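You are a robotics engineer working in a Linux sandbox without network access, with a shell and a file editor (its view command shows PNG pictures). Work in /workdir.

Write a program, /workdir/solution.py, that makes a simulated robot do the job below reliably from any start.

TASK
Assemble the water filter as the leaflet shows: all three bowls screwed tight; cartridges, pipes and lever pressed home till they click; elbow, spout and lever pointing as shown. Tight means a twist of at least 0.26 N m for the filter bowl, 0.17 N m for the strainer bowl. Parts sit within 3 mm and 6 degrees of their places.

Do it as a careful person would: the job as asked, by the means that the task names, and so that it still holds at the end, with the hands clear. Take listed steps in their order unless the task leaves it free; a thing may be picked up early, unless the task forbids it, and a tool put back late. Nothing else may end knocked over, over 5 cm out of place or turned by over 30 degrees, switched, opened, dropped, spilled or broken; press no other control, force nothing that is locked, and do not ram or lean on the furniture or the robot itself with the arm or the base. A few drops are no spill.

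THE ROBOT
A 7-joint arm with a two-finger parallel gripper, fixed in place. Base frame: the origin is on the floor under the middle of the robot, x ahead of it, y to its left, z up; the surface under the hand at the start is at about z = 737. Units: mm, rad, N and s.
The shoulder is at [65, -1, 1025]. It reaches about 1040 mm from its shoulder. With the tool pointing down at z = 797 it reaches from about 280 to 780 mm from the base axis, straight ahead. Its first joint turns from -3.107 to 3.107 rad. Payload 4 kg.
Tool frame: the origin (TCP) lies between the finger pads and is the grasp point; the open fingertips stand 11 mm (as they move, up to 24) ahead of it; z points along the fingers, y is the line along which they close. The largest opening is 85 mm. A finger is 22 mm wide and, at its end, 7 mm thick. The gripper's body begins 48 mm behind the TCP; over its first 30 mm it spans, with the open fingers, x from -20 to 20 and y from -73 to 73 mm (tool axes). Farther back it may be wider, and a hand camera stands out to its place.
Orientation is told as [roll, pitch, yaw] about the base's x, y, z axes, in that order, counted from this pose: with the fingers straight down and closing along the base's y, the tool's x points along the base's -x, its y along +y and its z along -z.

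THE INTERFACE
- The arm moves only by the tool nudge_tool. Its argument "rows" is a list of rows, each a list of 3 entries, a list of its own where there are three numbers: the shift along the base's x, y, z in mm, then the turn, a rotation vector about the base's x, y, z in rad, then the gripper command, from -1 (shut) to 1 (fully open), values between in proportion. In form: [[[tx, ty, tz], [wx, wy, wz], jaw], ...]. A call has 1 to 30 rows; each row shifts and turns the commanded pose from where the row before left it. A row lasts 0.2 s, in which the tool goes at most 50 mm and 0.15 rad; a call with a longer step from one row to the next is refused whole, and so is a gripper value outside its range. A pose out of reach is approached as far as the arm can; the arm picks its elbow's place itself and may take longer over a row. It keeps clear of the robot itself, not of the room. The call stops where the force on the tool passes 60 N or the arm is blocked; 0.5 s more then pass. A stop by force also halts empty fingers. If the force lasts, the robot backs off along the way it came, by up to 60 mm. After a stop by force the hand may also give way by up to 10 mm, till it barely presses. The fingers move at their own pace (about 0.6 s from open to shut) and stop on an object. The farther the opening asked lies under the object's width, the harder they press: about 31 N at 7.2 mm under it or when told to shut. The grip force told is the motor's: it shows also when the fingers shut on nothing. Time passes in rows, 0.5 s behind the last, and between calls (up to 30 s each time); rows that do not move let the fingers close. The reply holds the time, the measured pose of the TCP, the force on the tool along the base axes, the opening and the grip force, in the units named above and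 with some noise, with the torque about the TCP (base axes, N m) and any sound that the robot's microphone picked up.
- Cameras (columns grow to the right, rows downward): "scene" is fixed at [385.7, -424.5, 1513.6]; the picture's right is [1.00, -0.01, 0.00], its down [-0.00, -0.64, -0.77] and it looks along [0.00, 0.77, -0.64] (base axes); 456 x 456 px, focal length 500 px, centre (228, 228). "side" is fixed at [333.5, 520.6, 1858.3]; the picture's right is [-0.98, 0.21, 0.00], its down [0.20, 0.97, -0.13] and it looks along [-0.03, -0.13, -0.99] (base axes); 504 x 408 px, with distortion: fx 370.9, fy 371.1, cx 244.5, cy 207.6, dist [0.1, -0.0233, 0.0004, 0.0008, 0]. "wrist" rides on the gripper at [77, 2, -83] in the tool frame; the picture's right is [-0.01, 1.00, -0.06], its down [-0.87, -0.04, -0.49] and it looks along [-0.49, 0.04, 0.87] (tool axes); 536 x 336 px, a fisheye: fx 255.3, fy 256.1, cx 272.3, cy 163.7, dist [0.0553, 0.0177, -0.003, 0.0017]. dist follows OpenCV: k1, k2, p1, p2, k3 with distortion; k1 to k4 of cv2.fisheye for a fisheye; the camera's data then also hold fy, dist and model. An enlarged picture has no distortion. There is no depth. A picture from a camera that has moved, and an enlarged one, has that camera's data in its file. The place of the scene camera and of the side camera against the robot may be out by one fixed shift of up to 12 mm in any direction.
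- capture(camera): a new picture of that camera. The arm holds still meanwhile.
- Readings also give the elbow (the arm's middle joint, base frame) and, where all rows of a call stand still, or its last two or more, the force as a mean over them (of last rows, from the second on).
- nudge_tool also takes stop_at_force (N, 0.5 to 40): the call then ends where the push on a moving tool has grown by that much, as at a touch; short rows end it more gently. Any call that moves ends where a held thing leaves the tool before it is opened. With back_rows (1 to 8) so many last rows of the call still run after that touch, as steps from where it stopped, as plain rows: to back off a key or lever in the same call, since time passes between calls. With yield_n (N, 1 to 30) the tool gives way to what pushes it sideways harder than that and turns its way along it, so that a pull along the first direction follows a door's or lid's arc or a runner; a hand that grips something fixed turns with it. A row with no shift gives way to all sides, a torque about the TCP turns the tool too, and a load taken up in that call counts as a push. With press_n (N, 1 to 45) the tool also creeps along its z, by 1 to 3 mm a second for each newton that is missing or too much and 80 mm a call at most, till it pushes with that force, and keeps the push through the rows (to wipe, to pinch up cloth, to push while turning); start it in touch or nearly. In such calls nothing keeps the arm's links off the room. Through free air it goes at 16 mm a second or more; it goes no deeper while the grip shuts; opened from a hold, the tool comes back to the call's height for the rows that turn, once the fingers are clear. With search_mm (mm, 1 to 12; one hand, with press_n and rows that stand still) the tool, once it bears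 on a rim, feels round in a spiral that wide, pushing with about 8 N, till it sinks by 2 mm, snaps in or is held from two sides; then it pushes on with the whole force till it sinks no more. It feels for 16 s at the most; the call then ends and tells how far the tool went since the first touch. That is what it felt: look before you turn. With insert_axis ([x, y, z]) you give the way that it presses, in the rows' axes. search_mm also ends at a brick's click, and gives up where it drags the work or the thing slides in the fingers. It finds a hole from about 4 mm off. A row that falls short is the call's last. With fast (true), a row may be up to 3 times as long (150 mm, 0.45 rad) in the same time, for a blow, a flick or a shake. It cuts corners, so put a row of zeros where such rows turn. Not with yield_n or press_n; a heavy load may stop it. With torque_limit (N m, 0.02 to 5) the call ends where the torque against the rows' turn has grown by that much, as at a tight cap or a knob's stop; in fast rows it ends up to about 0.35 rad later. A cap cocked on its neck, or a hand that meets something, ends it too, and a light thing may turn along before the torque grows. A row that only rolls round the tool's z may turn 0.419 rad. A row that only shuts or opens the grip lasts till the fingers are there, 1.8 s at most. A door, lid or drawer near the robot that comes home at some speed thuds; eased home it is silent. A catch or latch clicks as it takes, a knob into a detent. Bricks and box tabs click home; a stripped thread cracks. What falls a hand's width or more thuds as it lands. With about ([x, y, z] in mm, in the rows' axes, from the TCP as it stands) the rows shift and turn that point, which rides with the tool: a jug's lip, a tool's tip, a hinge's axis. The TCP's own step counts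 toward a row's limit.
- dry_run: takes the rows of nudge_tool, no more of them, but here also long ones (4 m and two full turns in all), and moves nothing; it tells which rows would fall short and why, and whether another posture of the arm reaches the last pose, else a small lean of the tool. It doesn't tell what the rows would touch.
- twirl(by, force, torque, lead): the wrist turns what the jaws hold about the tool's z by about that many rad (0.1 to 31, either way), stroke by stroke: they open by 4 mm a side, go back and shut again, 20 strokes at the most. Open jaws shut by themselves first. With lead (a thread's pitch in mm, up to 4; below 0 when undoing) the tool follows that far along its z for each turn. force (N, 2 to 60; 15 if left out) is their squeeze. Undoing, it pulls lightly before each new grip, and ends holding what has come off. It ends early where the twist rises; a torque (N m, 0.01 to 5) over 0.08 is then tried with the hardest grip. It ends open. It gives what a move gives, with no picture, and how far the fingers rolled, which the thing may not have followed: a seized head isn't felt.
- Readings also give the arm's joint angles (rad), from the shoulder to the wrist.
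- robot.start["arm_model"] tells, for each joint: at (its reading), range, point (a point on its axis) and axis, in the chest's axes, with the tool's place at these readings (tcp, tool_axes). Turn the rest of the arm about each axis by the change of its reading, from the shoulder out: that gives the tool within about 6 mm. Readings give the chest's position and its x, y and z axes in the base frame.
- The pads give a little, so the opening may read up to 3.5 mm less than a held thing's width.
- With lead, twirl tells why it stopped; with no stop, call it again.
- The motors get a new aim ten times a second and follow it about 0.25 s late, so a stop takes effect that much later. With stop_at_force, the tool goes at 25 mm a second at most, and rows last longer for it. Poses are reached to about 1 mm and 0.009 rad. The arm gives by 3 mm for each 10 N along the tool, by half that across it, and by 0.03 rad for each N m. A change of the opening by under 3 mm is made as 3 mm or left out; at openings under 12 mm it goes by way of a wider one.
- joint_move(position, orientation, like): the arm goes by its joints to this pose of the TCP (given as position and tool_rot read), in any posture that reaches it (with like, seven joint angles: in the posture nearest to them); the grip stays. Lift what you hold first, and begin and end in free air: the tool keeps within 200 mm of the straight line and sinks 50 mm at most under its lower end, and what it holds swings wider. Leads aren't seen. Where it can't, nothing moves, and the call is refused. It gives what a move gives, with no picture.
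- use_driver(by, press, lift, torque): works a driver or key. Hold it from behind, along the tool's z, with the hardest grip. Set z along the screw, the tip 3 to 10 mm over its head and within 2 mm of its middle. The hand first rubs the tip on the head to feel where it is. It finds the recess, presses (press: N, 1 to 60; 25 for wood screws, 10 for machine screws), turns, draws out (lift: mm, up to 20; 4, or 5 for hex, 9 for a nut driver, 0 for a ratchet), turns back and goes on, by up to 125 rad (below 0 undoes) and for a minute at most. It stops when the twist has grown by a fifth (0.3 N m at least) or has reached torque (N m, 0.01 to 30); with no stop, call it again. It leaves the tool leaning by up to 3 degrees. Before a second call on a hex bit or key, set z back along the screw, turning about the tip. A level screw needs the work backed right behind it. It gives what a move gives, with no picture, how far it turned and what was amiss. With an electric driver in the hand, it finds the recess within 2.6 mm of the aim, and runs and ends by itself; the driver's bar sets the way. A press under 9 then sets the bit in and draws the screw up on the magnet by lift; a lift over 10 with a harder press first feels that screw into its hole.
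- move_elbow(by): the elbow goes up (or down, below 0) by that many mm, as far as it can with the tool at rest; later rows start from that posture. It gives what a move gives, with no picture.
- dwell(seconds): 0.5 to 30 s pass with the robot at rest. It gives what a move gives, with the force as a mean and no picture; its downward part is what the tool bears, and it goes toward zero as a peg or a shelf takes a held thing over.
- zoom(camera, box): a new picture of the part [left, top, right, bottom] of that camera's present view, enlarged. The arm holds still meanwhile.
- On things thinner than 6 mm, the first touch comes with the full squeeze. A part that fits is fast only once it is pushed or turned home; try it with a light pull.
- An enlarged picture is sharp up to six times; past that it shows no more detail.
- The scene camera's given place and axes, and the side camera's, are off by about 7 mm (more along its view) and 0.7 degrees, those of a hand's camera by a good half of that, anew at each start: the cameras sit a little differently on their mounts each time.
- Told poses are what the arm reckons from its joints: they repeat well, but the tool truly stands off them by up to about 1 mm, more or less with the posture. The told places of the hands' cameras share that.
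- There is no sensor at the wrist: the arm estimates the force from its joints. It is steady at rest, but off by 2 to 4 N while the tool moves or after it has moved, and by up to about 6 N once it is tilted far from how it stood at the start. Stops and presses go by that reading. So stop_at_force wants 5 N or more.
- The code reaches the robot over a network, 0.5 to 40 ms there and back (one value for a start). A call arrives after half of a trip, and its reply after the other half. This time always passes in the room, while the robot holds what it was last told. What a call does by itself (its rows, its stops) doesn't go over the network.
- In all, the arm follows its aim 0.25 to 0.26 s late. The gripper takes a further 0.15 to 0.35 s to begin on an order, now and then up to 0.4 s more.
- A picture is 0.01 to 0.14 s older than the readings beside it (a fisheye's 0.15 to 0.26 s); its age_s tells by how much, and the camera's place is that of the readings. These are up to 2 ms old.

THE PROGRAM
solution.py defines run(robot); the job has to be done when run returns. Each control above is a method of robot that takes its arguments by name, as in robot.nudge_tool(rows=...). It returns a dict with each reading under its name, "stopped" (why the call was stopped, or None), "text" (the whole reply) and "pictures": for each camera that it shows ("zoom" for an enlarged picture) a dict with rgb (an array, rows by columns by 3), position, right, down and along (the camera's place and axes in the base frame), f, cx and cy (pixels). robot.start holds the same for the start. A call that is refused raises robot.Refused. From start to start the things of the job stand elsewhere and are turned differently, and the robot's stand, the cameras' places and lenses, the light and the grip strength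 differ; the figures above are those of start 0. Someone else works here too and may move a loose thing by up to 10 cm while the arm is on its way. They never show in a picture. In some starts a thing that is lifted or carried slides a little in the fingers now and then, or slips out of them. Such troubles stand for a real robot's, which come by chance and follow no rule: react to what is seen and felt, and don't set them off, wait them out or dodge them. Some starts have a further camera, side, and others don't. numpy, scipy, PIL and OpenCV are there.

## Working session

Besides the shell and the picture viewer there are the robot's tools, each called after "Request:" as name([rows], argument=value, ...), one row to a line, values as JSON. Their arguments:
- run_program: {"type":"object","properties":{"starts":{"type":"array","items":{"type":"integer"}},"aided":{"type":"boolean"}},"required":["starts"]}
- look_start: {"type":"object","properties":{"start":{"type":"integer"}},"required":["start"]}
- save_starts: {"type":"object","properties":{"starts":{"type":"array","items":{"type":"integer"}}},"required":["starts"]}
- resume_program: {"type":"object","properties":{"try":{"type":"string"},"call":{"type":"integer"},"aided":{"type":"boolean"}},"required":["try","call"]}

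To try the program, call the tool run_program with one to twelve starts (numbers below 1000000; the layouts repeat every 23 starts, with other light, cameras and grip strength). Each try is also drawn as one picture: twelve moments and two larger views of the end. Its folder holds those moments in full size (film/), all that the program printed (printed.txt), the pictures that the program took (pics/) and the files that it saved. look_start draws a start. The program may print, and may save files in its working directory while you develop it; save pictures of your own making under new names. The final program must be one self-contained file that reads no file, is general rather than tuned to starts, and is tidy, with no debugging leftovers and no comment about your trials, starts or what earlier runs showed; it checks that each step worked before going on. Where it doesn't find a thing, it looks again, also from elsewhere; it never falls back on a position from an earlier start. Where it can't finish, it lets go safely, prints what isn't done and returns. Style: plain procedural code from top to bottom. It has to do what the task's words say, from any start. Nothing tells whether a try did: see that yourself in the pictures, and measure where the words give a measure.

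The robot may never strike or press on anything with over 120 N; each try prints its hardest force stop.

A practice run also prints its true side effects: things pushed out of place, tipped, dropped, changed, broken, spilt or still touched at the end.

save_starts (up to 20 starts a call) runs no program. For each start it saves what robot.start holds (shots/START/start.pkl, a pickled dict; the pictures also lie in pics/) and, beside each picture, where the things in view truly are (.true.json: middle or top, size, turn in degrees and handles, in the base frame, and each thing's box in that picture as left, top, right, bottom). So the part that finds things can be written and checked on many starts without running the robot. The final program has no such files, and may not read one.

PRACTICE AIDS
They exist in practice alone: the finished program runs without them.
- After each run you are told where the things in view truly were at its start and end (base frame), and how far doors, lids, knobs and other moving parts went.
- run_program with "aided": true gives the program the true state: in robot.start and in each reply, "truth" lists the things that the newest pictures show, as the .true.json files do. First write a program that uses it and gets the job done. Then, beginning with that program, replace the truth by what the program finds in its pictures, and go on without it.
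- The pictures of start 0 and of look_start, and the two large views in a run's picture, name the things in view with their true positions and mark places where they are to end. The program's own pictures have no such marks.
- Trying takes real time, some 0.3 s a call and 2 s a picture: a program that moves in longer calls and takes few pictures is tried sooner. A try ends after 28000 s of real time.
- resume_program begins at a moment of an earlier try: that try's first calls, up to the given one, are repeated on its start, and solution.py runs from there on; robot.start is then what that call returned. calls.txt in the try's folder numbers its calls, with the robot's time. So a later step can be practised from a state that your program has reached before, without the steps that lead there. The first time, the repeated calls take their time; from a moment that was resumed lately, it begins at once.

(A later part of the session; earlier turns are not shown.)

```bash
cd /workdir && cat src/70_find.py src/75_stock.py
```

```text
# ---------------------------------------------------------------- finding parts

COLOURS = ("red", "blue", "wood", "dark", "pale", "grey")
WAYS = 8  # edges are sorted into so many directions
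ON_TABLE = (10, 10, 0.6, 0.008, 0.008, 0.3)  # how freely a part at rest may shift and turn in a fit


def outline(kind, where, eye):
    """The points of a part's edges that are seen from the eye, and their tangents, in the part's frame."""
    eye = carry(inverse(where), eye)
    middle, axis, radius = kind.flanks[:, :3], kind.flanks[:, 3:6], kind.flanks[:, 6:]
    aside = np.cross(axis, eye - middle)
    sine = np.minimum(radius / (np.linalg.norm(aside, axis=1, keepdims=True) + 1e-6), 1)
    near, aside = np.cross(unit(aside), axis) * sine, unit(aside) * np.sqrt(1 - sine ** 2)
    broadside = np.linalg.norm(np.cross(axis, unit(eye - middle)), axis=1) * np.sqrt(1 - sine[:, 0] ** 2)
    kept = np.arange(len(middle)) * 0.618 % 1 < 1.3 * broadside - 0.1
    edges = np.vstack([kind.edges] + [np.hstack([middle + radius * (near + side * aside), axis])[kept] for side in (-1, 1)])
    edges = edges[~blocked(kind.solids, eye, edges[:, :3], -0.45)]
    return edges[:, :3], edges[:, 3:]


def drawn(view, where, points, tangents):
    """The pixels of edge points, and the edges' normals in the picture."""
    pixels = project(view, carry(where, points))
    return pixels, unit((project(view, carry(where, points + tangents)) - pixels)[:, ::-1] * [1, -1])


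def seen_edges(view, kind, where, reach, others):
    """Points of a part's outline, where they are seen, the normals in mm a pixel, and how clear the edges are."""
    points, tangents = outline(kind, where, view.pose[:3, 3])
    world = carry(where, points)
    pixels, normals = drawn(view, where, points, tangents)
    size = pixel_size(view, world)
    offset, strength = nearest_edges(view, pixels, normals, np.clip(reach / size.mean(), 1.5, 40))
    shown = in_picture(view, pixels, 6) & ~hidden_by_hand(view, world) & ~blocked(others, view.pose[:3, 3], world, -1.0)
    found = points, pixels + normals * offset[:, None], normals * size[:, None], strength ** 2 / (strength ** 2 + 0.018 ** 2)
    return [column[shown] for column in found]


def fit_pose(views, kind, guess, freedom, others=(), about=None, reaches=(3.0, 2.0, 1.2, 0.8)):
    """Fits a part's outline to the views. Gives its pose and the share of the outline that is seen there.

    `freedom` tells how far the part may well be shifted along and turned about the axes of the frame `about`.
    """
    about = pose(carry(guess, kind.middle)) if about is None else about
    within = inverse(about) @ guess

    def placed(x):
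        return about @ pose(x[:3] * freedom[:3], turn(x[3:] * freedom[3:])) @ within

    def misses(x):
        where = placed(x)
        return np.concatenate([((project(view, carry(where, points)) - pixels) * normals).sum(1)
                               for view, (points, pixels, normals, _) in zip(views, seen)])

    x = np.zeros(6)
    for reach in reaches:
        seen = [seen_edges(view, kind, placed(x), reach, others) for view in views]
        clear = np.concatenate([edges[3] for edges in seen])
        if len(clear) < 12:
            return guess, 0.0
        grain = np.concatenate([np.linalg.norm(edges[2], axis=1) for edges in seen]) + 0.3
        slopes = np.column_stack([misses(x + step) - misses(x) for step in np.eye(6) * 1e-3]) * 1e3
        for _ in range(3):
            left = misses(x)
            weight = clear * (0.6 / grain / (1 + (left / (0.4 * reach)) ** 2)) ** 2
            x = x - np.linalg.solve(slopes.T * weight @ slopes + np.eye(6), slopes.T @ (weight * left) + x)
    return placed(x), float((clear * np.exp(-0.5 * (misses(x) / grain) ** 2)).sum() / (len(clear) + 5))


def coarse_pixels(view, cell):
    return np.stack(np.meshgrid(np.arange(0, view.rgb.shape[1], cell), np.arange(0, view.rgb.shape[0], cell)), -1)


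def edge_maps(view, cell):
    """Coarse maps of the picture's edges, one for each of the WAYS, with `cell` pixels to a cell."""
    image = tints(view)
    down, right = (slope / (image[..., :1] + 25) for slope in np.gradient(image, axis=(0, 1)))
    rises = [np.linalg.norm(right * np.cos(a) + down * np.sin(a), axis=2) for a in np.arange(WAYS) * np.pi / WAYS]
    rises = np.maximum(np.array(rises) - 1.5 * np.roll(rises, WAYS // 2, 0), 0) ** 2
    spread = np.ones((int(cell) * 2 + 1,) * 2)
    edges = [cv2.dilate((rise / (rise + 0.016 ** 2)).astype(np.float32), spread) for rise in rises]
    return np.array([sample(cv2.blur(edge - 0.5 * across, spread.shape), coarse_pixels(view, cell))
                     for edge, across in zip(edges, np.roll(edges, WAYS // 2, 0))])


def ways_of(normals):
    return np.round(np.arctan2(normals[:, 1], normals[:, 0]) * WAYS / np.pi).astype(int) % WAYS


def fit_among(views, kind, poses, shifts, freedom, others=(), about=None):
    """As fit_pose, but starting from the first pose and from the likeliest of all the poses at all the shifts."""
    merit, count = np.zeros((len(poses), len(shifts))), np.full((len(poses), 1), 10)
    for view in views:
        cell = max(1.3 / pixel_size(view, carry(poses[0], kind.middle)), 1.0)
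        maps = np.pad(edge_maps(view, cell), ((0, 0), (1, 1), (1, 1)), constant_values=0.15)
        for k, where in enumerate(poses):
            points, tangents = (column[::2] for column in outline(kind, where, view.pose[:3, 3]))
            world, (pixels, normals) = carry(where, points), drawn(view, where, points, tangents)
            shown = in_picture(view, pixels) & ~hidden_by_hand(view, world) & ~blocked(others, view.pose[:3, 3], world, -1.0)
            cells = np.round(project(view, world[shown] + shifts[:, None]) / cell) + 1
            cells = np.clip(cells, 0, np.array(maps.shape[:0:-1]) - 1).astype(int)
            merit[k] += maps[ways_of(normals[shown]), cells[..., 1], cells[..., 0]].sum(1)
            count[k] += shown.sum()
    guesses = [poses[0]]
    for k in np.argsort(-(merit / count).ravel())[:40]:
        guess = shifted(poses[k // len(shifts)], shifts[k % len(shifts)])
        if len(guesses) < 6 and min(apart(kind, guess, other) for other in guesses) > 3.5:
            guesses.append(guess)
    fits = [fit_pose(views, kind, guess, freedom, others, about) for guess in guesses]
    return fits[int(np.argmax([share + 0.015 * (k == 0) for k, (_, share) in enumerate(fits)]))]


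def apart(kind, one, other):
    """How far a part moves, at the most, from one pose to another."""
    points = np.array([kind.middle + Z * kind.size, kind.middle - Z * kind.size]) if kind.round else kind.balls[:, :3]
    return np.linalg.norm(carry(one, points) - carry(other, points), axis=1).max()


def cue_maps(job, view, others, cell):
    """The edge maps, and then maps of how well the picture shows each of the COLOURS."""
    image, grid = tints(view), coarse_pixels(view, cell)
    ground, coarse = on_level(view, grid, job.level + 5), sample(image, grid)
    hidden = hidden_by_hand(view, ground) | blocked(others, view.pose[:3, 3], ground, 2.0)
    hues = coarse[..., 1:] / (coarse[..., :1] + 12)
    bare = ~hidden & over_worktop(job, ground, 0)
    bare = bare if bare.sum() > 100 else np.ones_like(bare)
    bare &= coarse[..., 0] >= np.median(coarse[bare, 0])
    light = coarse[..., 0] / np.median(coarse[bare, 0])
    red, yellow = np.moveaxis(hues - np.median(hues[bare], 0), -1, 0)
    plain = np.minimum(3 - np.abs(red) / 0.1, 4 - np.abs(yellow + 0.08) / 0.1)
    colours = np.clip([red / 0.2 - 1, -yellow / 0.25 - 1, np.minimum(light / 0.15 - 1.5, 1 + (red + yellow) / 0.2),
                       np.minimum(2.5 - light / 0.25, plain + 1), np.minimum(light / 0.15 - 1.8, plain), plain], 0, 1)
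    maps = np.vstack([edge_maps(view, cell), colours]).astype(np.float32)
    maps[:, hidden] = 0.15
    return maps


def over_worktop(job, points, margin):
    flat = carry(inverse(job.worktop), points)[..., :2]
    return ((flat > job.extent[0] - margin) & (flat < job.extent[1] + margin)).all(-1)


def match_near(view, maps, cell, kind, where, reach):
    """Slides a part's outline over the maps, by up to `reach` cells. Gives the best merit and the pose there."""
    pixels, normals = drawn(view, where, *outline(kind, where, view.pose[:3, 3]))
    windows = np.lib.stride_tricks.sliding_window_view(maps, (2 * reach + 1,) * 2, (1, 2))

    def mean_at(layers, pixels):
        cells = np.clip(np.round(pixels / cell).astype(int) + reach + 1, 0, np.array(windows.shape[2:0:-1]) - 1)
        return windows[layers, cells[:, 1], cells[:, 0]].mean(0)

    every = len(pixels) // 70 + 1
    merit = mean_at(ways_of(normals[::every]), pixels[::every])
    merit *= 0.15 + 0.85 * mean_at(WAYS + COLOURS.index(kind.colour), project(view, carry(where, kind.spots)))
    best = np.array(np.unravel_index(merit.argmax(), merit.shape))[::-1] - reach
    middle = carry(where, kind.middle)
    return merit.max(), shifted(where, on_level(view, project(view, middle) + best * cell, middle[2]) - middle)


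def search(job, view, kind, rests, others):
    """The poses at which a part of this kind may be in the view, each with its merit, the best first."""
    middle = on_level(view, np.array(view.rgb.shape[1::-1]) / 2, job.level)
    grain = max(kind.size / 30, 1.5)
    cell, reach = grain / pixel_size(view, middle), int(42 / grain)
    maps = cue_maps(job, view, others, cell)
    promise = maps[:WAYS].max(0) * ndimage.maximum_filter(maps[WAYS + COLOURS.index(kind.colour)], 5) > 0.4
    padded = np.pad(maps, ((0, 0),) + ((2 * reach + 1,) * 2,) * 2, constant_values=0.15)
    matches = []
    for row, column in lattice((reach, maps.shape[1], 2 * reach), (reach, maps.shape[2], 2 * reach)).astype(int):
        if promise[row - reach:row + reach, column - reach:column + reach].sum() < 8:
            continue
        for lie in rests:
            place = on_level(view, np.array([column, row]) * cell, job.level + carry(lie, kind.middle)[2])
            if over_worktop(job, place, [170, 60]):
                count = 1 if kind.round and abs(lie[2, 2]) > 0.9 else int(2 * kind.size / grain)
                for yaw in np.arange(count) * 2 * np.pi / count:
                    where = pose([*place[:2], job.level], turn(Z * yaw)) @ lie
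                    matches.append(match_near(view, padded, cell, kind, where, reach))
    matches = [match for match in matches if over_worktop(job, carry(match[1], kind.middle), [120, 8])]
    found = []
    for merit, where in sorted(matches, key=lambda match: -match[0])[:60]:
        if len(found) < 6 and merit > 0.2 and all(apart(kind, where, other) > 14 for _, _, other in found):
            fitted, share = fit_pose([view], kind, where, ON_TABLE, others, reaches=(1.5 * grain, grain, 1.0))
            found.append((np.sqrt(merit * share), fitted, where))
    return [entry[:2] for entry in sorted(found, key=lambda entry: -entry[0])]


# ---------------------------------------------------------------- keeping track of the parts

PIPES = {"link pipe": pose((-50, -30, 3)), "curved spout": pose((-40.5, 35, 2.5), turn(Y * 0.025))}  # in the rack
FLAT = (3, 3, 0.05, 0.001, 0.001, 0.05)  # the freedom of a thing that only slides on the table
SEEN = 0.45  # the least share of its outline by which a thing counts as seen


def solids_at(kind, where):
    return [Record(round=solid.round, half=solid.half, into=solid.into @ inverse(where)) for solid in kind.solids]


def set_pose(job, part, where):
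    """Notes where a part is; None while it is held or lost."""
    part.pose = where
    job.solids[part.name] = [] if where is None else solids_at(part.kind, where)
    if where is not None:
        part.last = carry(where, part.kind.middle)


def screens_for(job, name):
    """All that may hide the thing of this name."""
    return job.screens + [solid for other in ("manifold", *job.parts) if other != name for solid in job.solids.get(other, [])]


def swivelled(kind, where, angles):
    return [turned_about(where, carry(where, kind.middle), Z * angle) for angle in angles]


def set_manifold(job, where):
    """Notes where the manifold is, and with it the parts that sit on it."""
    for part in job.parts.values():
        if part.seated:
            set_pose(job, part, where @ inverse(job.manifold) @ part.pose)
    job.manifold = where
    job.solids["manifold"] = solids_at(job.kinds["manifold"], where)


def track_manifold(job, views):
    """Follows a small shift of the manifold. False if the views don't show it."""
    kind = job.kinds["manifold"]
    where, share = fit_among(views, kind, swivelled(kind, job.manifold, (0, -0.03, 0.03, -0.06, 0.06)),
                             lattice((-9, 10, 3), (-9, 10, 3), (0, 1)), FLAT, screens_for(job, "manifold"))
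    if share > SEEN:
        set_manifold(job, pose([*where[:2, 3], job.level], frame(Z, where[:3, 0])))
    return share > SEEN


def refind_manifold(job):
    """Looks for the manifold from above, within a hand's width of where it was."""
    kind = job.kinds["manifold"]
    for lean in (0.35, 0.0):
        toward = Z - lean * job.worktop[:3, 1]
        view = look_at(job, on_manifold(job, 45 * Z), 260, 400, toward)
        if view and not track_manifold(job, [view]):
            where, share = fit_among([view], kind, swivelled(kind, job.manifold, np.arange(-0.8, 0.8, 0.03)),
                                     lattice((-105, 106, 3), (-105, 106, 3), (0, 1)), FLAT, job.screens)
            if share > 0.35:
                set_manifold(job, where)
        view = look_at(job, on_manifold(job, 45 * Z), 160, 250, toward)
        if view and track_manifold(job, [view]):
            return True
    return False


def align_scene_camera(job):
    """Corrects the scene camera's pose, by the manifold as the hand's camera has measured it."""
    kind, told = job.kinds["manifold"], camera_pose(job.lenses["scene"])
    for places, radius, reach in (([0], 220, 45), ([-80, 80], 100, 3)):
        views = [snap_from_afar(job, on_manifold(job, (x, 0, 45)), radius) for x in places]
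        shifts = lattice((-reach, reach + 1, 1.5), (-reach, reach + 1, 1.5), (0, 1)) @ told[:3, :3].T
        where, share = fit_among(views, kind, [job.manifold], shifts, (3, 3, 6, 0.006, 0.006, 0.006),
                                 screens_for(job, "manifold"), told)
        job.corrections["scene"] = inverse(told) @ job.manifold @ inverse(where) @ views[0].pose
    job.scene_aligned = share > SEEN


def leads_in(job, part, views):
    """The poses at which a part may be in some views, the likeliest first."""
    kind = part.kind
    rests = kind.rests if part.strayed else [kind.rests[k] for k in kind.usual]
    others = job.screens + job.solids["manifold"] if part.name == "pipe rack" else screens_for(job, part.name)
    found = [lead for view in views for lead in search(job, view, kind, rests, others)]
    leads = []
    for merit, where in sorted(found, key=lambda lead: -lead[0]):
        if merit > 0.36 and all(np.linalg.norm(carry(where, kind.middle) - carry(lead, kind.middle)) > 20 for lead in leads):
            leads.append(where)
    return leads


def note_lead(job, part, where):
    """Notes where a loose part is; the rack takes its pipes along."""
    set_pose(job, part, where)
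    if part.name == "pipe rack" and where is not None:
        for name, place in PIPES.items():
            if job.parts[name].racked:
                set_pose(job, job.parts[name], where @ pose(place[:3, 3] * job.scale, place[:3, :3]))


def take_stock(job, views):
    """Finds all the parts roughly, the plainest to see first."""
    job.kinds = kit_shapes(job.scale)
    for name in ("pipe rack", *PIPES, "seal ring 1", "seal ring 2", "filter bowl 1", "filter bowl 2", "black cartridge",
                 "inlet elbow", "tap lever", "white cartridge", "strainer gauze", "strainer bowl"):
        job.parts[name] = Record(name=name, kind=job.kinds[name.rstrip(" 12")], pose=None, last=None,
                                 racked=name in PIPES, strayed=False, seated=False)
    set_manifold(job, job.manifold)
    for part in job.parts.values():
        if not part.racked:
            note_lead(job, part, next(iter(leads_in(job, part, views)), None))
    align_scene_camera(job)
    locate(job, job.parts["pipe rack"])
    del job.solids["unseen"]


def note_rail(job, part, view):
    """Notes the piece of rail on which a ring rests, by the run of the edges that show through the ring."""
    flat, _ = top_view(view, pose(part.pose[:3, 3]), (-20, -20), (20, 20), 0.5)
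    back, right = np.gradient(flat, axis=(0, 1))
    inside = np.hypot(*np.mgrid[-20:20:0.5, -20:20:0.5]) < 19 * job.scale
    across = np.angle(((right + 1j * back) ** 2)[inside].sum()) / 2
    rail = pose(part.pose[:3, 3], turn(Z * across))
    job.solids["rail of " + part.name] = [box(rail, (-10, -48, -20), (10, 48, 0)), box(rail, (-22, -48, -20), (22, 48, -8))]


def close_views(job, part):
    """Two views of a part from near by."""
    middle, inward = part.last, -unit(part.last * [1, 1, 0])
    if part.name in PIPES and part.pose[2, 2] > 0.7:
        front = part.pose[:3, 1] * np.sign(part.pose[:3, 1] @ inward)
        middle, sides = middle - 20 * Z, [Z + 0.9 * front + side * part.pose[:3, 0] for side in (-0.6, 0.6)]
    else:
        sides = [Z + 0.6 * inward, Z]
    size = min(part.kind.size, 60 if part.name in PIPES else 120)
    views = [look_at(job, middle, size + 25, max(210, 2.6 * size), side, screens=screens_for(job, part.name)) for side in sides]
    return [view for view in views if view]


def inspect(job, part):
    """Measures a loose part's pose from near by. False if it isn't there."""
    kind, views = part.kind, close_views(job, part)
    if not views:
        return False
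    others, fits = screens_for(job, part.name), []
    for flip in (0, np.pi) if part.name == "pipe rack" or kind.round and abs(part.pose[2, 2]) < 0.5 else (0,):
        fits.append(fit_among(views, kind, swivelled(kind, part.pose, flip + np.array([0, -0.1, 0.1, -0.2, 0.2])),
                              lattice((-9, 10, 3), (-9, 10, 3), (0, 1)), (10, 10, 1, 0.03, 0.03, 0.3), others))
    where, share = max(fits, key=lambda fit: fit[1])
    if share > SEEN:
        note_lead(job, part, where)
        if "ring" in part.name and 7 < where[2, 3] - job.level < 20:
            note_rail(job, part, views[-1])
    return share > SEEN


def recheck(job, view):
    """Finds anew those loose parts that a view no longer shows where they were."""
    missing = []
    for part in job.parts.values():
        if part.pose is not None and not part.seated and not part.racked:
            others, points = screens_for(job, part.name), carry(part.pose, part.kind.spots)
            shown = in_picture(view, project(view, points), 15) & ~hidden_by_hand(view, points)
            if (shown & ~blocked(others, view.pose[:3, 3], points)).mean() > 0.7:
                if fit_pose([view], part.kind, part.pose, ON_TABLE, others)[1] < 0.38:
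                    missing.append((part, part.pose))
    for part, _ in missing:
        set_pose(job, part, None)
    for part, before in missing:
        leads = [lead for lead in leads_in(job, part, [view]) if np.linalg.norm(carry(lead, part.kind.middle) - part.last) < 130]
        note_lead(job, part, next(iter(leads), before))


def locate(job, part):
    """Measures where a loose part is now, and looks farther and farther round if it isn't where it was."""
    view = None if part.last is None else look_at(job, part.last, 215, 380, screens=job.screens)
    if view:
        recheck(job, view)
    if part.pose is not None and inspect(job, part):
        return True
    if part.racked and locate(job, job.parts["pipe rack"]) and inspect(job, part):
        return True
    last, part.racked = part.last, False
    for lean in (None, 0.0, 0.45):
        if lean is None:
            views = [] if last is None else [look_at(job, last, 215, 380, screens=job.screens)]
        else:
            views, part.strayed = overview(job, lean), True
        for where in leads_in(job, part, [view for view in views if view])[:2 if lean is None else 4]:
            note_lead(job, part, where)
            if inspect(job, part):
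                return True
    set_pose(job, part, None)
    return False
```

```bash
cd /workdir && cat src/80_grip.py src/85_hand.py src/90_steps.py dev/x1.py dev/xlib.py
```

```text
# ---------------------------------------------------------------- choosing grips

def grips_at(points, closing, width, tilts, depths, cost=0.0):
    """Rows (point, approach, closing line, width, depth, cost); the tilt is counted from the part's -z."""
    return [[*point, *(turn(np.multiply(closing, np.radians(tilt))) @ -Z), *np.multiply(closing, side), width, depth,
             cost + (max(depths) - depth) / 12 + abs(tilt) / 200]
            for point in points for tilt in tilts for depth in depths for side in (-1, 1)]


def grip_table(name):
    fan, both_ways = range(0, 181, 15), range(-180, 180, 15)
    if "ring" in name:
        return grips_at([Z * 2], Y, 56.2, [0, 12, 24], [4])
    if "cartridge" in name:
        return grips_at([Z * 22, Z * 48, Z * 62, Z * 76], Y, 31.2, fan, [5, 9, 13])
    if "filter bowl" in name:
        return grips_at([Z * 30, Z * 54, Z * 70, Z * 86], Y, 53.4, fan, [10, 17])
    if "strainer bowl" in name:
        return grips_at([Z * 30, Z * 40], Y, 36.6, fan, [6, 10, 14])
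    if "gauze" in name:
        return grips_at([Z * 14, Z * 32], Y, 19.6, fan, [1, 4, 7])
    if "link" in name:
        return grips_at([Z * 58], Y, 12, range(-45, 46, 15), [6, 9]) + grips_at([Z * 38], X, 68, both_ways, [1, 4], 1.0)
    if "elbow" in name:
        return (grips_at([Z * 46], Y, 18, range(-45, 46, 15), [9]) + grips_at([(14.1, 0, 46)], X, 46.2, both_ways, [0, 3, 6], 0.3)
                + grips_at([Z * 20, Z * 12], X, 11.6, both_ways, [1, 4], 0.6))
    if "lever" in name:
        return [row for aside in (0, -0.5, 0.5) for row in grips_at([Z * 12], heading(np.pi / 2 + aside), 23.8, both_ways,
                                                                     [3, 7], abs(aside))]
    return grips_at([(2, 0, 122)], Y, 12, range(-30, 91, 15), [14]) + grips_at([Z * 70], X, 12, both_ways, [1, 4], 1.0)


def grips_of(job, part):
    """The grips of a part, as tool poses in its frame, at which it is clear of the palm and the camera."""
    grips = []
    for row in np.array(grip_table(part.name)):
        point, approach, closing, width = row[:3] * job.scale, row[3:6], row[6:9], row[9] * job.scale
        hold = pose(point + approach * (row[10] - fingertip(width)), frame(approach, np.cross(closing, approach)))
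        balls = hand_balls(job, width)
        if min((distance_to(solid, carry(hold, balls[:, :3])) - balls[:, 3]).min() for solid in part.kind.solids) > 1:
            grips.append(Record(hold=hold, width=width, cost=row[11]))
    return grips


def way_out(tools):
    """The steepest way up that keeps to the plane between the fingers."""
    return unit(Z - tools[..., :3, 1] * tools[..., 2:3, 1])


def pose_costs(job, part, tools, width):
    """How awkward each tool pose is for taking or leaving a part; infinite where it can't be done."""
    costs = np.full(len(tools), np.inf)
    left = np.flatnonzero((tools[:, 2, 2] < 0.1) & (np.abs(tools[:, 2, 1]) < 0.55))
    opening = min(width + 9, FULL_OPENING)
    fingers, hand = np.vstack([finger_balls(width), finger_balls(opening)]), hand_balls(job, opening)
    left = left[carry(tools[left], fingers[:, :3])[..., 2].min(1) > job.level + 1.2]
    if not len(left):
        return costs
    joints, slack = joints_for(job.arm, tools[left])
    total = 2 * np.maximum(0.45 - slack, 0) + np.maximum(np.abs(joints[:, 6]) - 2.2, 0) + 2 * np.abs(tools[left, 2, 1])
    clear = (slack > 0.06) & (forearm_gaps(job, joints) > 10)
    for rise in (0, 60, 20, 40):
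        left, total = left[clear], total[clear]
        if not len(left):
            return costs
        raised = tools[left]
        raised[:, :3, 3] += way_out(raised) * rise
        near = gaps_of(job, fingers, raised, (part.name, "table"))
        far = gaps_of(job, hand, raised, (part.name,))
        total += 0.25 * np.maximum(1 - near / 8, 0) + 0.4 * np.maximum(1 - far / 22, 0) ** 2
        clear = (near > 0.8) & (far > 2.5) & (joints_for(job.arm, raised)[1] > 0.04)
    balls = np.vstack([fingers, hand])
    for solid in job.clutter:
        total += np.clip(-(distance_to(solid, carry(tools[left], balls[:, :3])) - balls[:, 3]).min(1) / 8, 0, 4)
    costs[left[clear]] = total[clear]
    return costs


def grip_costs(job, part, grips, poses, extra=0.0):
    """For each of some poses of a part and each grip, the cost of having the hand there."""
    costs = np.zeros((len(poses), len(grips)))
    widths = np.array([grip.width for grip in grips])
    for width in set(widths):
        tools = np.array(poses)[:, None] @ np.array([grip.hold for grip in grips])[widths == width]
        costs[:, widths == width] = pose_costs(job, part, tools.reshape(-1, 4, 4), width).reshape(len(poses), -1)
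    return costs + np.reshape(extra, (-1, 1)) + np.array([grip.cost for grip in grips]) / 2


def spins(where, count):
    return [where @ pose(axes=turn(Z * 2 * np.pi * k / count)) for k in range(count)]


def likenesses(part, where):
    """The poses that can't be told from this one."""
    return spins(where, 24 if part.kind.round else 1)


def free_spots(job, part):
    """Three places on the worktop, at an easy reach, where a part may be laid down."""
    points = carry(job.worktop, lattice(*zip(job.extent[0] + 65, job.extent[1] - 65, (15, 15)), (4, 5)))
    solids = [solid for name, solids in job.solids.items() if name not in ("table", part.name) for solid in solids]
    room = np.min([distance_to(solid, points) for solid in solids], 0)
    merit = np.minimum(room, part.kind.size + 45) - 0.15 * np.abs(np.hypot(points[:, 0], points[:, 1]) - 520)
    spots = []
    for _ in range(3):
        spots.append(points[merit.argmax()] - 4 * Z)
        merit[np.linalg.norm(points - spots[-1], axis=1) < 90] = -np.inf
    return spots


def rests_at(job, part, spot):
    """The poses in which a part may be laid down at a spot, clear of all else."""
    poses = np.array([pose(spot, turn(Z * yaw)) @ lie for lie in part.kind.rests[:2]
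                      for yaw in np.arange(0, 6.2, 7 if part.kind.round and abs(lie[2, 2]) > 0.9 else np.pi / 4)])
    grounded = (carry(poses, part.kind.balls[:, :3])[..., 2] - part.kind.balls[:, 3]).min(1) < job.level + 2
    return poses[grounded & (gaps_of(job, part.kind.balls, poses, ("table", part.name)) > 8)]


def best_moves(grips, starts, take, goals, leave):
    total = take.min(0) + leave.min(0)
    return [Record(cost=total[k], grip=grips[k], start=starts[take[:, k].argmin()], goal=goals[leave[:, k].argmin()],
                   final=True) for k in np.argsort(total)[:6] if np.isfinite(total[k])]


def plan_moves(job, part, goals, extra=0.0):
    """Ways to take a part to one of some poses, or to a rest from where that is easier; the best first.

    With no goals, ways to take it to a free spot.
    """
    grips, starts = grips_of(job, part), likenesses(part, part.pose)
    take = grip_costs(job, part, grips, starts)
    leave = grip_costs(job, part, grips, goals, extra) if goals else np.zeros((1, len(grips)))
    moves = best_moves(grips, starts, take, goals, leave) if goals else []
    for spot in free_spots(job, part):
        if min((move.cost for move in moves), default=np.inf) < 2.6 or np.isinf(take.min()):
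            break
        for where in rests_at(job, part, spot):
            between = likenesses(part, where)
            there = grip_costs(job, part, grips, between)
            for move in best_moves(grips, starts, take, between, there)[:1]:
                move.cost, move.final = move.cost + (there.min(0) + leave.min(0)).min() + 1.0, False
                moves.append(move)
    return sorted((move for move in moves if np.isfinite(move.cost)), key=lambda move: move.cost)


# ---------------------------------------------------------------- taking and leaving parts

def stand_still(job, count, **options):
    note(job, job.robot.nudge_tool(rows=[[[0, 0, 0], [0, 0, 0], job.jaw]] * count, **options), None if options else job.aim)


def set_jaws(job, opening):
    job.jaw = float(np.clip(2 * opening / FULL_OPENING - 1, -1, 1))
    stand_still(job, 3)


def rise(job, height=60):
    return glide(job, shifted(job.aim, way_out(job.tool) * height), 14)


def hold(job, part, where):
    """Notes that a part is in the hand, at this pose."""
    job.held, job.within = part, inverse(job.tool) @ where
    job.load = np.column_stack([carry(job.within, part.kind.balls[:, :3]), part.kind.balls[:, 3]])
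    part.racked = part.seated = False
    set_pose(job, part, None)


def held_pose(job):
    return job.tool @ job.within


def roomy_opening(job, part, tool, width):
    """The widest opening, within reason, at which the fingers clear what is round a part."""
    tools = np.array([shifted(tool, way_out(tool) * height) for height in (0, 20, 40)])
    for spare in (22, 16, 12):
        opening = min(width + spare, FULL_OPENING)
        balls = np.vstack([finger_balls(opening), hand_balls(job, opening)])
        if gaps_of(job, balls, tools, (part.name, "table")).min() > 5:
            return opening
    return width + 8


def reach_for(job, part, where, grip):
    """Brings the open fingers round a part, with a last look on the way. Gives the part's pose, or None."""
    tool = where @ grip.hold
    set_jaws(job, roomy_opening(job, part, tool, grip.width))
    if not travel(job, shifted(tool, way_out(tool) * 60)):
        return None
    rest(job)
    view = snap(job, part.last, part.kind.size + 15)
    seen, share = fit_pose([view], part.kind, where, (0.7, 0.7, 0.01, 0.001, 0.001, 0.02), screens_for(job, part.name))
    if share < 0.36:
        return None
    if not glide(job, seen @ grip.hold, 12, stop_at_force=9):
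        rise(job)
        return None
    return seen


def take(job, part, move):
    """Grips a part and lifts it. False if it isn't there, or isn't held."""
    where = reach_for(job, part, move.start, move.grip)
    if where is None:
        return False
    set_jaws(job, move.grip.width - {"seal ring": 2.2, "strainer gauze": 5}.get(part.name.rstrip(" 12"), FULL_OPENING))
    if abs(job.opening + 1 - move.grip.width) > 4:
        set_jaws(job, max(job.opening, move.grip.width) + 10)
        rise(job)
        return False
    hold(job, part, where)
    job.gripped = job.opening
    glide(job, shifted(job.aim, Z * 60), 10)
    return True


def see_in_hand(job):
    """Measures how the held part sits between the fingers. False if it is no longer there."""
    rest(job)
    kind, where = job.held.kind, held_pose(job)
    if job.opening < job.gripped - 4 and job.opening < (job.jaw + 1) * FULL_OPENING / 2 + 1.5:
        return False
    middle = carry(where, kind.balls[:, :3].mean(0))
    views = [snap(job, middle, kind.size + 25)] + second_view(job, middle, kind.size + 25)
    pads = carry(job.tool, 14 * Z)
    poses = [turned_about(where, pads, job.tool[:3, 1] * angle) for angle in sorted(np.arange(-8, 9) * 0.06, key=abs)]
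    shifts = lattice((-15, 16, 2.5), (0, 1), (-15, 16, 2.5)) @ job.tool[:3, :3].T
    where, share = fit_among(views, kind, poses, shifts, (1.5, 0.5, 1.5, 0.01, 0.05, 0.01), screens_for(job, job.held.name),
                             job.tool)
    if share > 0.38:
        hold(job, job.held, where)
    return share > 0.38


def let_go(job):
    """Opens the fingers and lifts them off the part."""
    part, where = job.held, held_pose(job)
    set_jaws(job, roomy_opening(job, part, job.tool, job.opening + 1))
    job.held, job.load = None, np.zeros((0, 4))
    set_pose(job, part, where)
    rise(job)


def give_up_for_lost(job):
    """Notes that the held part has left the fingers somewhere under the hand."""
    part = job.held
    part.strayed, part.last = True, np.array([*job.tool[:2, 3], job.level])
    job.held, job.load = None, np.zeros((0, 4))
    rest(job, 3)


def hover(job, goals, extra, height):
    """Brings the held part over the handiest of some poses, and makes sure how it sits. Gives that pose, or None."""
    part = job.held
    for _ in range(4):
        tools = np.array(goals) @ inverse(job.within)
        turning = [np.linalg.norm(difference(job.tool, tool)[1]) for tool in tools]
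        costs = pose_costs(job, part, tools, job.opening) + extra + 0.05 * np.array(turning)
        usable = (k for k in np.argsort(costs)[:5] if np.isfinite(costs[k]))
        best = next((k for k in usable if plan_way(job, shifted(tools[k], Z * height)) is not None), None)
        if best is None:
            return None
        arrived = travel(job, shifted(tools[best], Z * height))
        if not see_in_hand(job):
            give_up_for_lost(job)
            return None
        if arrived and apart(part.kind, held_pose(job), shifted(goals[best], Z * height)) < 5:
            return goals[best]
    return None


def lead_to(job, where, step=12.0, **options):
    """Takes the held part straight to a pose."""
    return glide(job, where @ inverse(job.within), step, **options)


def lay_down(job, goals=()):
    """Lays the held part on the worktop: at one of some poses, or else at a free spot."""
    part = job.held
    goal = hover(job, goals, 0.0, 25) if len(goals) else None
    if goal is None and job.held:
        goals = [like for spot in free_spots(job, part) for where in rests_at(job, part, spot) for like in likenesses(part, where)]
        goal = hover(job, goals, 0.0, 25) if goals else None
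    if goal is not None:
        if lead_to(job, shifted(goal, 5 * Z), stop_at_force=8):
            lead_to(job, shifted(goal, -0.5 * Z), 1.2, stop_at_force=7)
        let_go(job)


# ---------------------------------------------------------------- the leaflet's steps

def step(kind, place, how, mouth, rest_at=DECK, home=DECK, over=None, yaws=None, twist=0.0):
    """A part's seat. Its foot meets the seat at the height `mouth`, is let go at `rest_at` and ends at `home`;
    before that it has to pass `over` what stands there."""
    return Record(kind=kind, place=place[:2], how=how, mouth=mouth, rest_at=rest_at, home=home, over=over or mouth,
                  yaws=yaws, twist=twist)


STEPS = [
    step("seal ring", NECKS[0], "lay", 48.8, 38),
    step("seal ring", NECKS[1], "lay", 48.8, 38),
    step("white cartridge", NECKS[0], "click", 48.8),
    step("black cartridge", NECKS[1], "click", 48.8),
    step("filter bowl", NECKS[0], "screw", 48.8, 43.5, 36.7, over=128, twist=0.26),
    step("filter bowl", NECKS[1], "screw", 48.8, 43.5, 36.7, over=128, twist=0.26),
    step("strainer gauze", STRAINER_NECK, "stand", 44.7),
    step("strainer bowl", STRAINER_NECK, "screw", 44.7, 39.5, over=77, twist=0.17),
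    step("link pipe", COLLETS[1:3].mean(0), "click", 53, yaws=(0, np.pi)),
    step("inlet elbow", COLLETS[0], "click", 53, yaws=(np.pi,)),
    step("tap lever", VALVE, "click", 50.5, 38.6, 38.6, yaws=(-np.pi / 2,)),
    step("curved spout", COLLETS[3], "click", 53, yaws=(0,)),
]


def seat_pose(job, seat, height, yaw=0.0):
    return job.manifold @ pose(np.array([*seat.place, height]) * job.scale, turn(Z * yaw))


def seat_goals(job, seat):
    """The poses in which a part may be put on its seat, and what each costs. The elbow can be turned later."""
    yaws, extra = seat.yaws or np.arange(24) * np.pi / 12, 0.0
    if seat.kind == "inlet elbow":
        off = np.arange(-11, 13) * np.pi / 12
        yaws, extra = seat.yaws[0] + off, 0.4 * (off != 0) + 0.1 * np.abs(off)
    return [seat_pose(job, seat, seat.rest_at, yaw) for yaw in yaws], extra


def foot_height(job, where):
    return (where[2, 3] - job.level) / job.scale


def put_on_seat(job, seat):
    """Sets the held part on its seat, and presses it in if it is a push fit. False if it won't go."""
    for _ in range(4):
        goal = hover(job, *seat_goals(job, seat), (seat.over - seat.rest_at) * job.scale + 24)
        if goal is None:
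            return False
        yaw, middle = bearing((inverse(job.manifold) @ goal)[:3, 0]), on_manifold(job, [seat.place[0] * 0.7, 0, 45])
        if not track_manifold(job, [snap(job, goal[:3, 3], 120)] + second_view(job, middle, 130)):
            if not refind_manifold(job) or hover(job, *seat_goals(job, seat), (seat.over - seat.rest_at) * job.scale + 24) is None:
                return False
            yaw = bearing((inverse(job.manifold) @ held_pose(job))[:3, 0])
        if seat.over > seat.mouth:
            lead_to(job, seat_pose(job, seat, seat.over + 8, yaw))
            if lead_to(job, seat_pose(job, seat, seat.mouth + 10, yaw), stop_at_force=9):
                see_in_hand(job)
        if not job.reply["stopped"] and lead_to(job, seat_pose(job, seat, seat.mouth + 3, yaw), stop_at_force=9):
            job.heard = 0
            if seat.how == "lay":
                lead_to(job, seat_pose(job, seat, seat.rest_at, yaw), 1.5, stop_at_force=8)
            elif seat.how == "click":
                stand_still(job, 6, press_n=45, insert_axis=[0, 0, -1], search_mm=4)
            else:
                lead_to(job, seat_pose(job, seat, seat.rest_at - 1, yaw), 1.0, stop_at_force=7)
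                if foot_height(job, held_pose(job)) > seat.rest_at + 2:
                    stand_still(job, 2, press_n=8, insert_axis=[0, 0, -1], search_mm=4)
            if job.heard or foot_height(job, held_pose(job)) < (seat.rest_at + seat.mouth) / 2:
                return True
        glide(job, shifted(job.tool, Z * (seat.over + 15 - foot_height(job, held_pose(job))) * job.scale), 10)
    return False


def bring(job, part, seat):
    """Takes a loose part to its seat, or a stage nearer to it. True once it is on the seat."""
    if not locate(job, part):
        return False
    moves = plan_moves(job, part, *seat_goals(job, seat))
    if not moves or not take(job, part, moves[0]):
        return False
    if moves[0].final and put_on_seat(job, seat):
        let_go(job)
        part.seated = True
    elif job.held:
        lay_down(job, [] if moves[0].final else [moves[0].goal])
    return part.seated


def examine(job, part, seat):
    """Measures how a part sits on its seat. False if it isn't seen standing there."""
    views = close_views(job, part) + second_view(job, part.last, part.kind.size + 40)
    track_manifold(job, [snap(job, part.pose[:3, 3], 150)])
    where = seat_pose(job, seat, foot_height(job, part.pose), bearing((inverse(job.manifold) @ part.pose)[:3, 0]))
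    shifts = lattice((0, 1), (0, 1), (seat.home, seat.mouth + 3, 1.5)) * job.scale - Z * (where[2, 3] - job.level)
    where, share = fit_among(views, part.kind, [where @ pose(axes=turn(Z * k * 0.08)) for k in (0, -1, 1, -2, 2)], shifts,
                             (1, 1, 3, 0.02, 0.02, 0.1), screens_for(job, part.name), pose(where[:3, 3]))
    set_pose(job, part, where)
    return share > SEEN


def screwtest(job, part, h, w, strokes, lead):
    t = wind(job, top_tool(job, part, h, w, 22), -2.3)
    set_jaws(job, w + 14); travel(job, shifted(t, Z * 50)); glide(job, t, 12, stop_at_force=9)
    for s in range(strokes + 3):
        set_jaws(job, w - 3)
        if s < strokes: roll(job, 4.6, 0.3, lead, torque_limit=0.25)
        else:
            o = []
            for i in range(30):
                roll(job, 0.15, 0.05, lead); o.append(int(100 * job.reply['moment'][2]))
                if o[-1] > 60: break
            log('M', o, job.force)
            if o[-1] > 60: break
        peek(job, part.name)
        set_jaws(job, w + 10); roll(job, -4.6, 0.4)
    set_jaws(job, w + 14); rise(job); peek(job, part.name)
def run(robot):
    job = begin(Spy(robot))
    take_stock(job, learn_room(job))
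    for k, seat in enumerate(STEPS):
        rest(job); checkpoint(job, str(k))
        part = [p for p in job.parts.values() if seat.kind in p.name and not p.seated][0]
        if not any(bring(job, part, seat) for _ in range(3)): continue
        examine(job, part, seat); peek(job, part.name)
        if seat.how == 'screw':
            screwtest(job, part, *((108, 53.4 * job.scale, 2) if 'filter' in part.name else (56, 36.6 * job.scale, 1)), 3)
            examine(job, part, seat)
        if 'elbow' in part.name:
            t = part.pose @ pose(Z * (46 * job.scale + fingertip(18) - 8), frame(-Z, X * np.sign(part.pose[:3, 0] @ part.last)))
            set_jaws(job, 34); travel(job, shifted(t, Z * 50)); glide(job, t, 12, stop_at_force=9); set_jaws(job, 12)
            roll(job, 0.5, 0.08, torque_limit=0.5); set_jaws(job, 34); rise(job); peek(job, part.name + 'filter manifold')
def top_tool(job, part, z, width, depth):
    tools = np.array([pose(carry(part.pose, Z * z * job.scale) + Z * (fingertip(width) - depth), frame(-Z, heading(a))) for a in np.arange(24) * np.pi / 12])
    return tools[pose_costs(job, part, tools, width).argmin()]
def zero(job, n=1, **o):
    return note(job, job.robot.nudge_tool(rows=[[[0, 0, 0], [0, 0, 0], job.jaw]] * n, **o))
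def regrip(job, part, z, width, depth):
    t = top_tool(job, part, z, width, depth); set_jaws(job, width + 16); travel(job, shifted(t, Z * 50)); glide(job, t, 12, stop_at_force=9); return t
def wind(job, t, q7):
    j, _ = joints_for(job.arm, t[None]); s = np.sign(job.arm.axes[6] @ job.arm.tool[:3, 2])
    return t @ pose(axes=turn(Z * s * (q7 * s - j[0, 6])))
def roll(job, angle, step, lead=0, still=0, **o):
    n = int(np.ceil(abs(angle) / step)); a = angle / n; ax = job.aim[:3, 2]
    rows = [[(ax * a * lead / 2 / np.pi).tolist(), (ax * a).tolist(), job.jaw]] * n + [[[0, 0, 0], [0, 0, 0], job.jaw]] * still
    return note(job, job.robot.nudge_tool(rows=rows, **o), job.aim @ pose(Z * angle * lead / 2 / np.pi, turn(Z * angle)))
```

```bash
cd /workdir && cat dev/harness.py build.sh resume.sh lg.sh ed.py dev/lib.py
```

```text
# ---- development harness
import pickle, time
np.set_printoptions(precision=2, suppress=True, linewidth=170)
_LOG = open('log.txt', 'w')
_N = [0, 0]
TRUTH = {}
def log(*a):
    print(*a, file=_LOG, flush=True)
_enlarge = enlarge
def enlarge(job, camera, middle, half):
    v = _enlarge(job, camera, middle, half)
    v.n = _N[0]
    d = dict(vars(v)); d['rgb'] = cv2.imencode('.png', v.rgb)[1]; d['camera'] = camera; d['truth'] = TRUTH.get('last')
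    d['tag'] = '/'.join(f.name for f in traceback.extract_stack()[-5:-2])
    pickle.dump(d, open('v%04d.pkl' % _N[0], 'wb'))
    return v
class Spy:
    def __init__(s, robot):
        s.r = robot; s.start = robot.start; s.Refused = robot.Refused
    def __getattr__(s, name):
        def call(**kw):
            t = time.time()
            try:
                r = getattr(s.r, name)(**kw)
            except s.Refused as e:
                log('   REFUSED', name, e); raise
            _N[0] += 1
            TRUTH['last'] = r.get('truth')
            o = {k: v for k, v in kw.items() if k not in ('rows', 'camera', 'box')}
            if name == 'joint_move': o = 'dq=%.2f dp=%s' % (np.abs(np.array(kw['like']) - r['joint angles']).max(), (np.array(r['position']) - kw['position']).round(1))
            if 'position' in r:
                known = ('clock', 'position', 'tool_rot', 'wrist_force', 'moment', 'width', 'gripper_force', 'joint angles', 'elbow', 'chest', 'joints allow', 'mean force')
                extra = [l for l in r['text'].split('\n') if not l.startswith(known)]
                log('   #%d %s n=%d %s t=%.0f p=%s F=%s M=%s w=%s g=%s q3=%.2f q7=%.2f %s (%.1fs)' % (_N[0], name[:5], len(kw.get('rows', [])), o or '', r['clock'], r['position'], r.get('mean force', r['wrist_force']), r['moment'], r['width'], r['gripper_force'], r['joint angles'][2], r['joint angles'][6], extra or '', time.time() - t))
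            else:
                log('   #%d %s %s' % (_N[0], name, r['text'] if name != 'zoom' else ''))
            return r
        return call
import sys, base64, zlib, traceback
def _fitter(fn):
    def fit(views, kind, guess, *a, **k):
        w, q = fn(views, kind, guess, *a, **k)
        f = sys._getframe(1); who = f.f_code.co_name
        g = guess if isinstance(guess, np.ndarray) else guess[0]
        if who not in ('search', 'fit_among') and not (who == 'recheck' and q > 0.5):
            log('  fit %s%s v%s q=%.2f d=%s rot=%s' % (who, ' ' + f.f_locals['part'].name if who == 'recheck' else '', [v.n for v in views], q, (carry(w, kind.middle) - carry(g, kind.middle)).round(1), difference(g, w)[1].round(2).tolist()))
            for v in views:
                if q < getattr(v, 'best', 0): continue
                v.best = q; im = v.rgb[..., ::-1].copy()
                for p in project(v, carry(w, outline(kind, w, v.pose[:3, 3])[0])): cv2.circle(im, tuple(int(c) for c in np.clip(p * 8, -9e4, 9e4)), 8, (0, 255, 0), -1, cv2.LINE_AA, 3)
                cv2.imwrite('f%04d.jpg' % v.n, im)
        return w, q
    return fit
fit_pose, fit_among = _fitter(fit_pose), _fitter(fit_among)
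def _traced(fn):
    def call(job, *a, **k):
        r = fn(job, *a, **k); n = fn.__name__; part = a[0] if a and hasattr(a[0], 'name') else None
        s = r if isinstance(r, (bool, np.bool_, type(None), str, float)) else 'ok'
        if n == 'plan_moves': s = [(round(float(m.cost), 1), 'tilt %.0f w %.0f' % (np.degrees(angle_between(m.grip.hold[:3, 2], -Z)), m.grip.width), m.final) for m in r[:1]]
        if n == 'examine' and part.pose is not None:
            w = inverse(job.manifold) @ part.pose; s = '%s off %s foot %.1f tilt %.1f yaw %.1f' % (r, (w[:2, 3] / job.scale - a[1].place).round(1), w[2, 3] / job.scale, np.degrees(angle_between(w[:3, 2], Z)), np.degrees(bearing(w[:3, 0])))
        if n == 'put_on_seat' and job.held: s = '%s foot %s' % (r, ((inverse(job.manifold) @ held_pose(job))[:3, 3] / job.scale - [*a[0].place, 0]).round(1))
        if not (n in _QUIET and s is not None and s): log('>', n, part.name if part else '', s, '@%d' % _N[0])
        return r
    return call
_QUIET = ('travel', 'look_at', 'hover', 'inspect', 'reach_for', 'locate', 'take', 'see_in_hand', 'track_manifold', 'find_manifold', 'measure_manifold')
for _n in _QUIET + ('plan_moves', 'examine', 'put_on_seat', 'lay_down', 'refind_manifold', 'give_up_for_lost', 'screw_tight', 'point', 'press_home', 'make_room', 'centre_ring'):
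    if _n in globals(): globals()[_n] = _traced(globals()[_n])
def checkpoint(job, name):
    d = {k: v for k, v in vars(job).items() if k not in ('robot', 'reply')}
    d['lenses'] = {k: dict(c, rgb=np.zeros(c['rgb'].shape, 'u1')) for k, c in d['lenses'].items()}
    open('c_%s.pkl' % name, 'wb').write(pickle.dumps((_N[0], d))); log('== checkpoint', name, _N[0], 'real %.0f' % (time.time() - _T0))
_T0 = time.time()
def resumed(robot):
    n, d = pickle.loads(zlib.decompress(base64.b64decode(STATE)))
    job = Record(**d); job.robot = Spy(robot); _N[0] = n
    job.kinds = kit_shapes(job.scale)
    for p in job.parts.values(): p.kind = job.kinds[p.name.rstrip(' 12')]
    rest(job)
    return job
def peek(job, name):
    job.robot.capture(camera='scene')
    for t in TRUTH['last'] or []:
        if t['name'] in name: log('  TRUE', t['name'], (carry(inverse(job.manifold), t['centre']) / job.scale).round(1), 'foot %.1f' % ((t['foot_top_z'][0] - job.level) / job.scale), 'tilt', t['tilt'], 'yaw %.0f' % (t['yaw'] - np.degrees(bearing(job.manifold[:3, 0]))))
#!/bin/bash
# usage: build.sh [dev files...]
cd /workdir; cat src/*.py "$@" > solution.py; python3 -m py_compile solution.py && wc -l solution.py; date
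#!/bin/bash
# usage: resume.sh run checkpoint devfiles... ; embeds the job state, prints the call number
cd /workdir; python3 - "$1" "$2" <<'P'
import sys,pickle,zlib,base64
b=open(f'runs/{sys.argv[1]}/c_{sys.argv[2]}.pkl','rb').read(); print('call',pickle.loads(b)[0])
open('tmp/state.py','w').write('STATE = %r\n'%base64.b64encode(zlib.compress(b)))
P
shift; shift; ./build.sh dev/harness.py tmp/state.py "$@"
#!/usr/bin/env python3
# usage: lg.sh run [from-pattern [to-pattern]] : compact log
import sys,re,os
t=open(f'/workdir/runs/{sys.argv[1]}/log.txt').read()
if len(sys.argv)>2: t=t[re.search(sys.argv[2],t).start():]
if len(sys.argv)>3 and re.search(sys.argv[3],t): t=t[:re.search(sys.argv[3],t).end()]
for l in t.split('\n'):
    if re.search(r'#\d+ (zoom|dwell|joint)',l) and not re.search(r"\[['\"]",l) or 'REFUSED' in l and 'joint_move' in l: continue
    if not os.environ.get('ALL') and re.search(r'nudge n=\d+  t=',l) and not re.search(r"\[['\"]",l) and not re.search(r'n=3 .* g=([1-9])',l): continue
    l=re.sub(r" q[37]=[-0-9.]+| t=\d+| \([0-9.]+s\)|nudge |'",'',l.strip()).replace(', ',',').replace('stop_at_force','saf')
    print(re.sub(' +',' ',l)[:int(os.environ.get('W',260))])
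def edit(f,*pairs):
    s=open(f).read()
    for a,b in pairs:
        if isinstance(a,tuple):
            i=s.index(a[0]); j=s.index(a[1],i+1) if a[1] else len(s); s=s[:i]+b+s[j:]
        else:
            assert a in s,a; s=s.replace(a,b)
    open(f,'w').write(s)
import glob,os,pickle,sys,time,json
exec(''.join(open(f).read() for f in sorted(glob.glob('/workdir/src/*.py'))))
from PIL import Image
sys.path.insert(0,'/workdir')
from mont import mont
np.set_printoptions(precision=2,suppress=True,linewidth=170)
def loadv(f):
    d=pickle.load(open(f,'rb')); d['rgb']=cv2.imdecode(d['rgb'],1); d['file']=f; return Record(**d)
def views(run,tag=None):
    vs=[loadv(f) for f in sorted(glob.glob(f'/workdir/runs/{run}/v*.pkl'))]
    return [v for v in vs if tag is None or v.tag==tag or (isinstance(tag,tuple) and v.tag in tag)]
def label(im,t):
    im=im.copy(); cv2.putText(im,str(t),(4,16),0,.55,(255,255,0),1); return im
def cached(run):
    job=pickle.load(open('/workdir/tmp/cache.pkl','rb'))[run]; vs=views(run)
    for v in vs: v.pose=v.told@job.correction
    return job,vs
RUNS=sorted((os.path.basename(d) for d in glob.glob('/workdir/runs/008*')),key=lambda s:int(s.split('start')[1])%23)
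def ortho(v,P,lo,hi,res,step,gamma=.7):
    g=np.stack(np.meshgrid(np.arange(lo[0],hi[0],res),np.arange(hi[1],lo[1],-res),[0.]),-1)[:,:,0]
    im=sample(v.rgb,project(v,carry(P,g))); im=((im/255.)**gamma*255).astype('u1')
    for x in np.arange(np.ceil(lo[0]/step)*step,hi[0],step):
        for y in np.arange(np.ceil(lo[1]/step)*step,hi[1],step): cv2.circle(im,(int(round((x-lo[0])/res)),int(round((hi[1]-y)/res))),1,(255,255,0),-1)
        cv2.putText(im,'%d'%x,(int((x-lo[0])/res)-8,10),0,.33,(255,255,255))
    for y in np.arange(np.ceil(lo[1]/step)*step,hi[1],step): cv2.putText(im,'%d'%y,(0,int((hi[1]-y)/res)+3),0,.33,(255,255,255))
    return im
def room_others(job):
    L,w=job.leaflet; s=job.scale
    foot=pose(L[:3,3],frame(Z,L[:3,0]))
    return [box(L,[-.505*w,0,-3],[.505*w,.73*w,0]),box(foot,[-.505*w,0,0],[.505*w,.459*w,8]),box(job.manifold,np.array([-160,-66,0])*s,np.array([160,66,33])*s)]
def draw(v,kind,where,im=None,col=(0,255,0)):
    im=v.rgb.copy() if im is None else im
    for p in project(v,carry(where,outline(kind,where,v.pose[:3,3])[0])): cv2.circle(im,(int(p[0]*8),int(p[1]*8)),6,col,-1,cv2.LINE_AA,3)
    return im
def crop(v,im,point,half,size=300):
    c=project(v,point); h=half/pixel_size(v,point); k=size/2/h
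    return cv2.warpAffine(im,np.array([[k,0,size/2-k*c[0]],[0,k,size/2-k*c[1]]]),(size,size))
```

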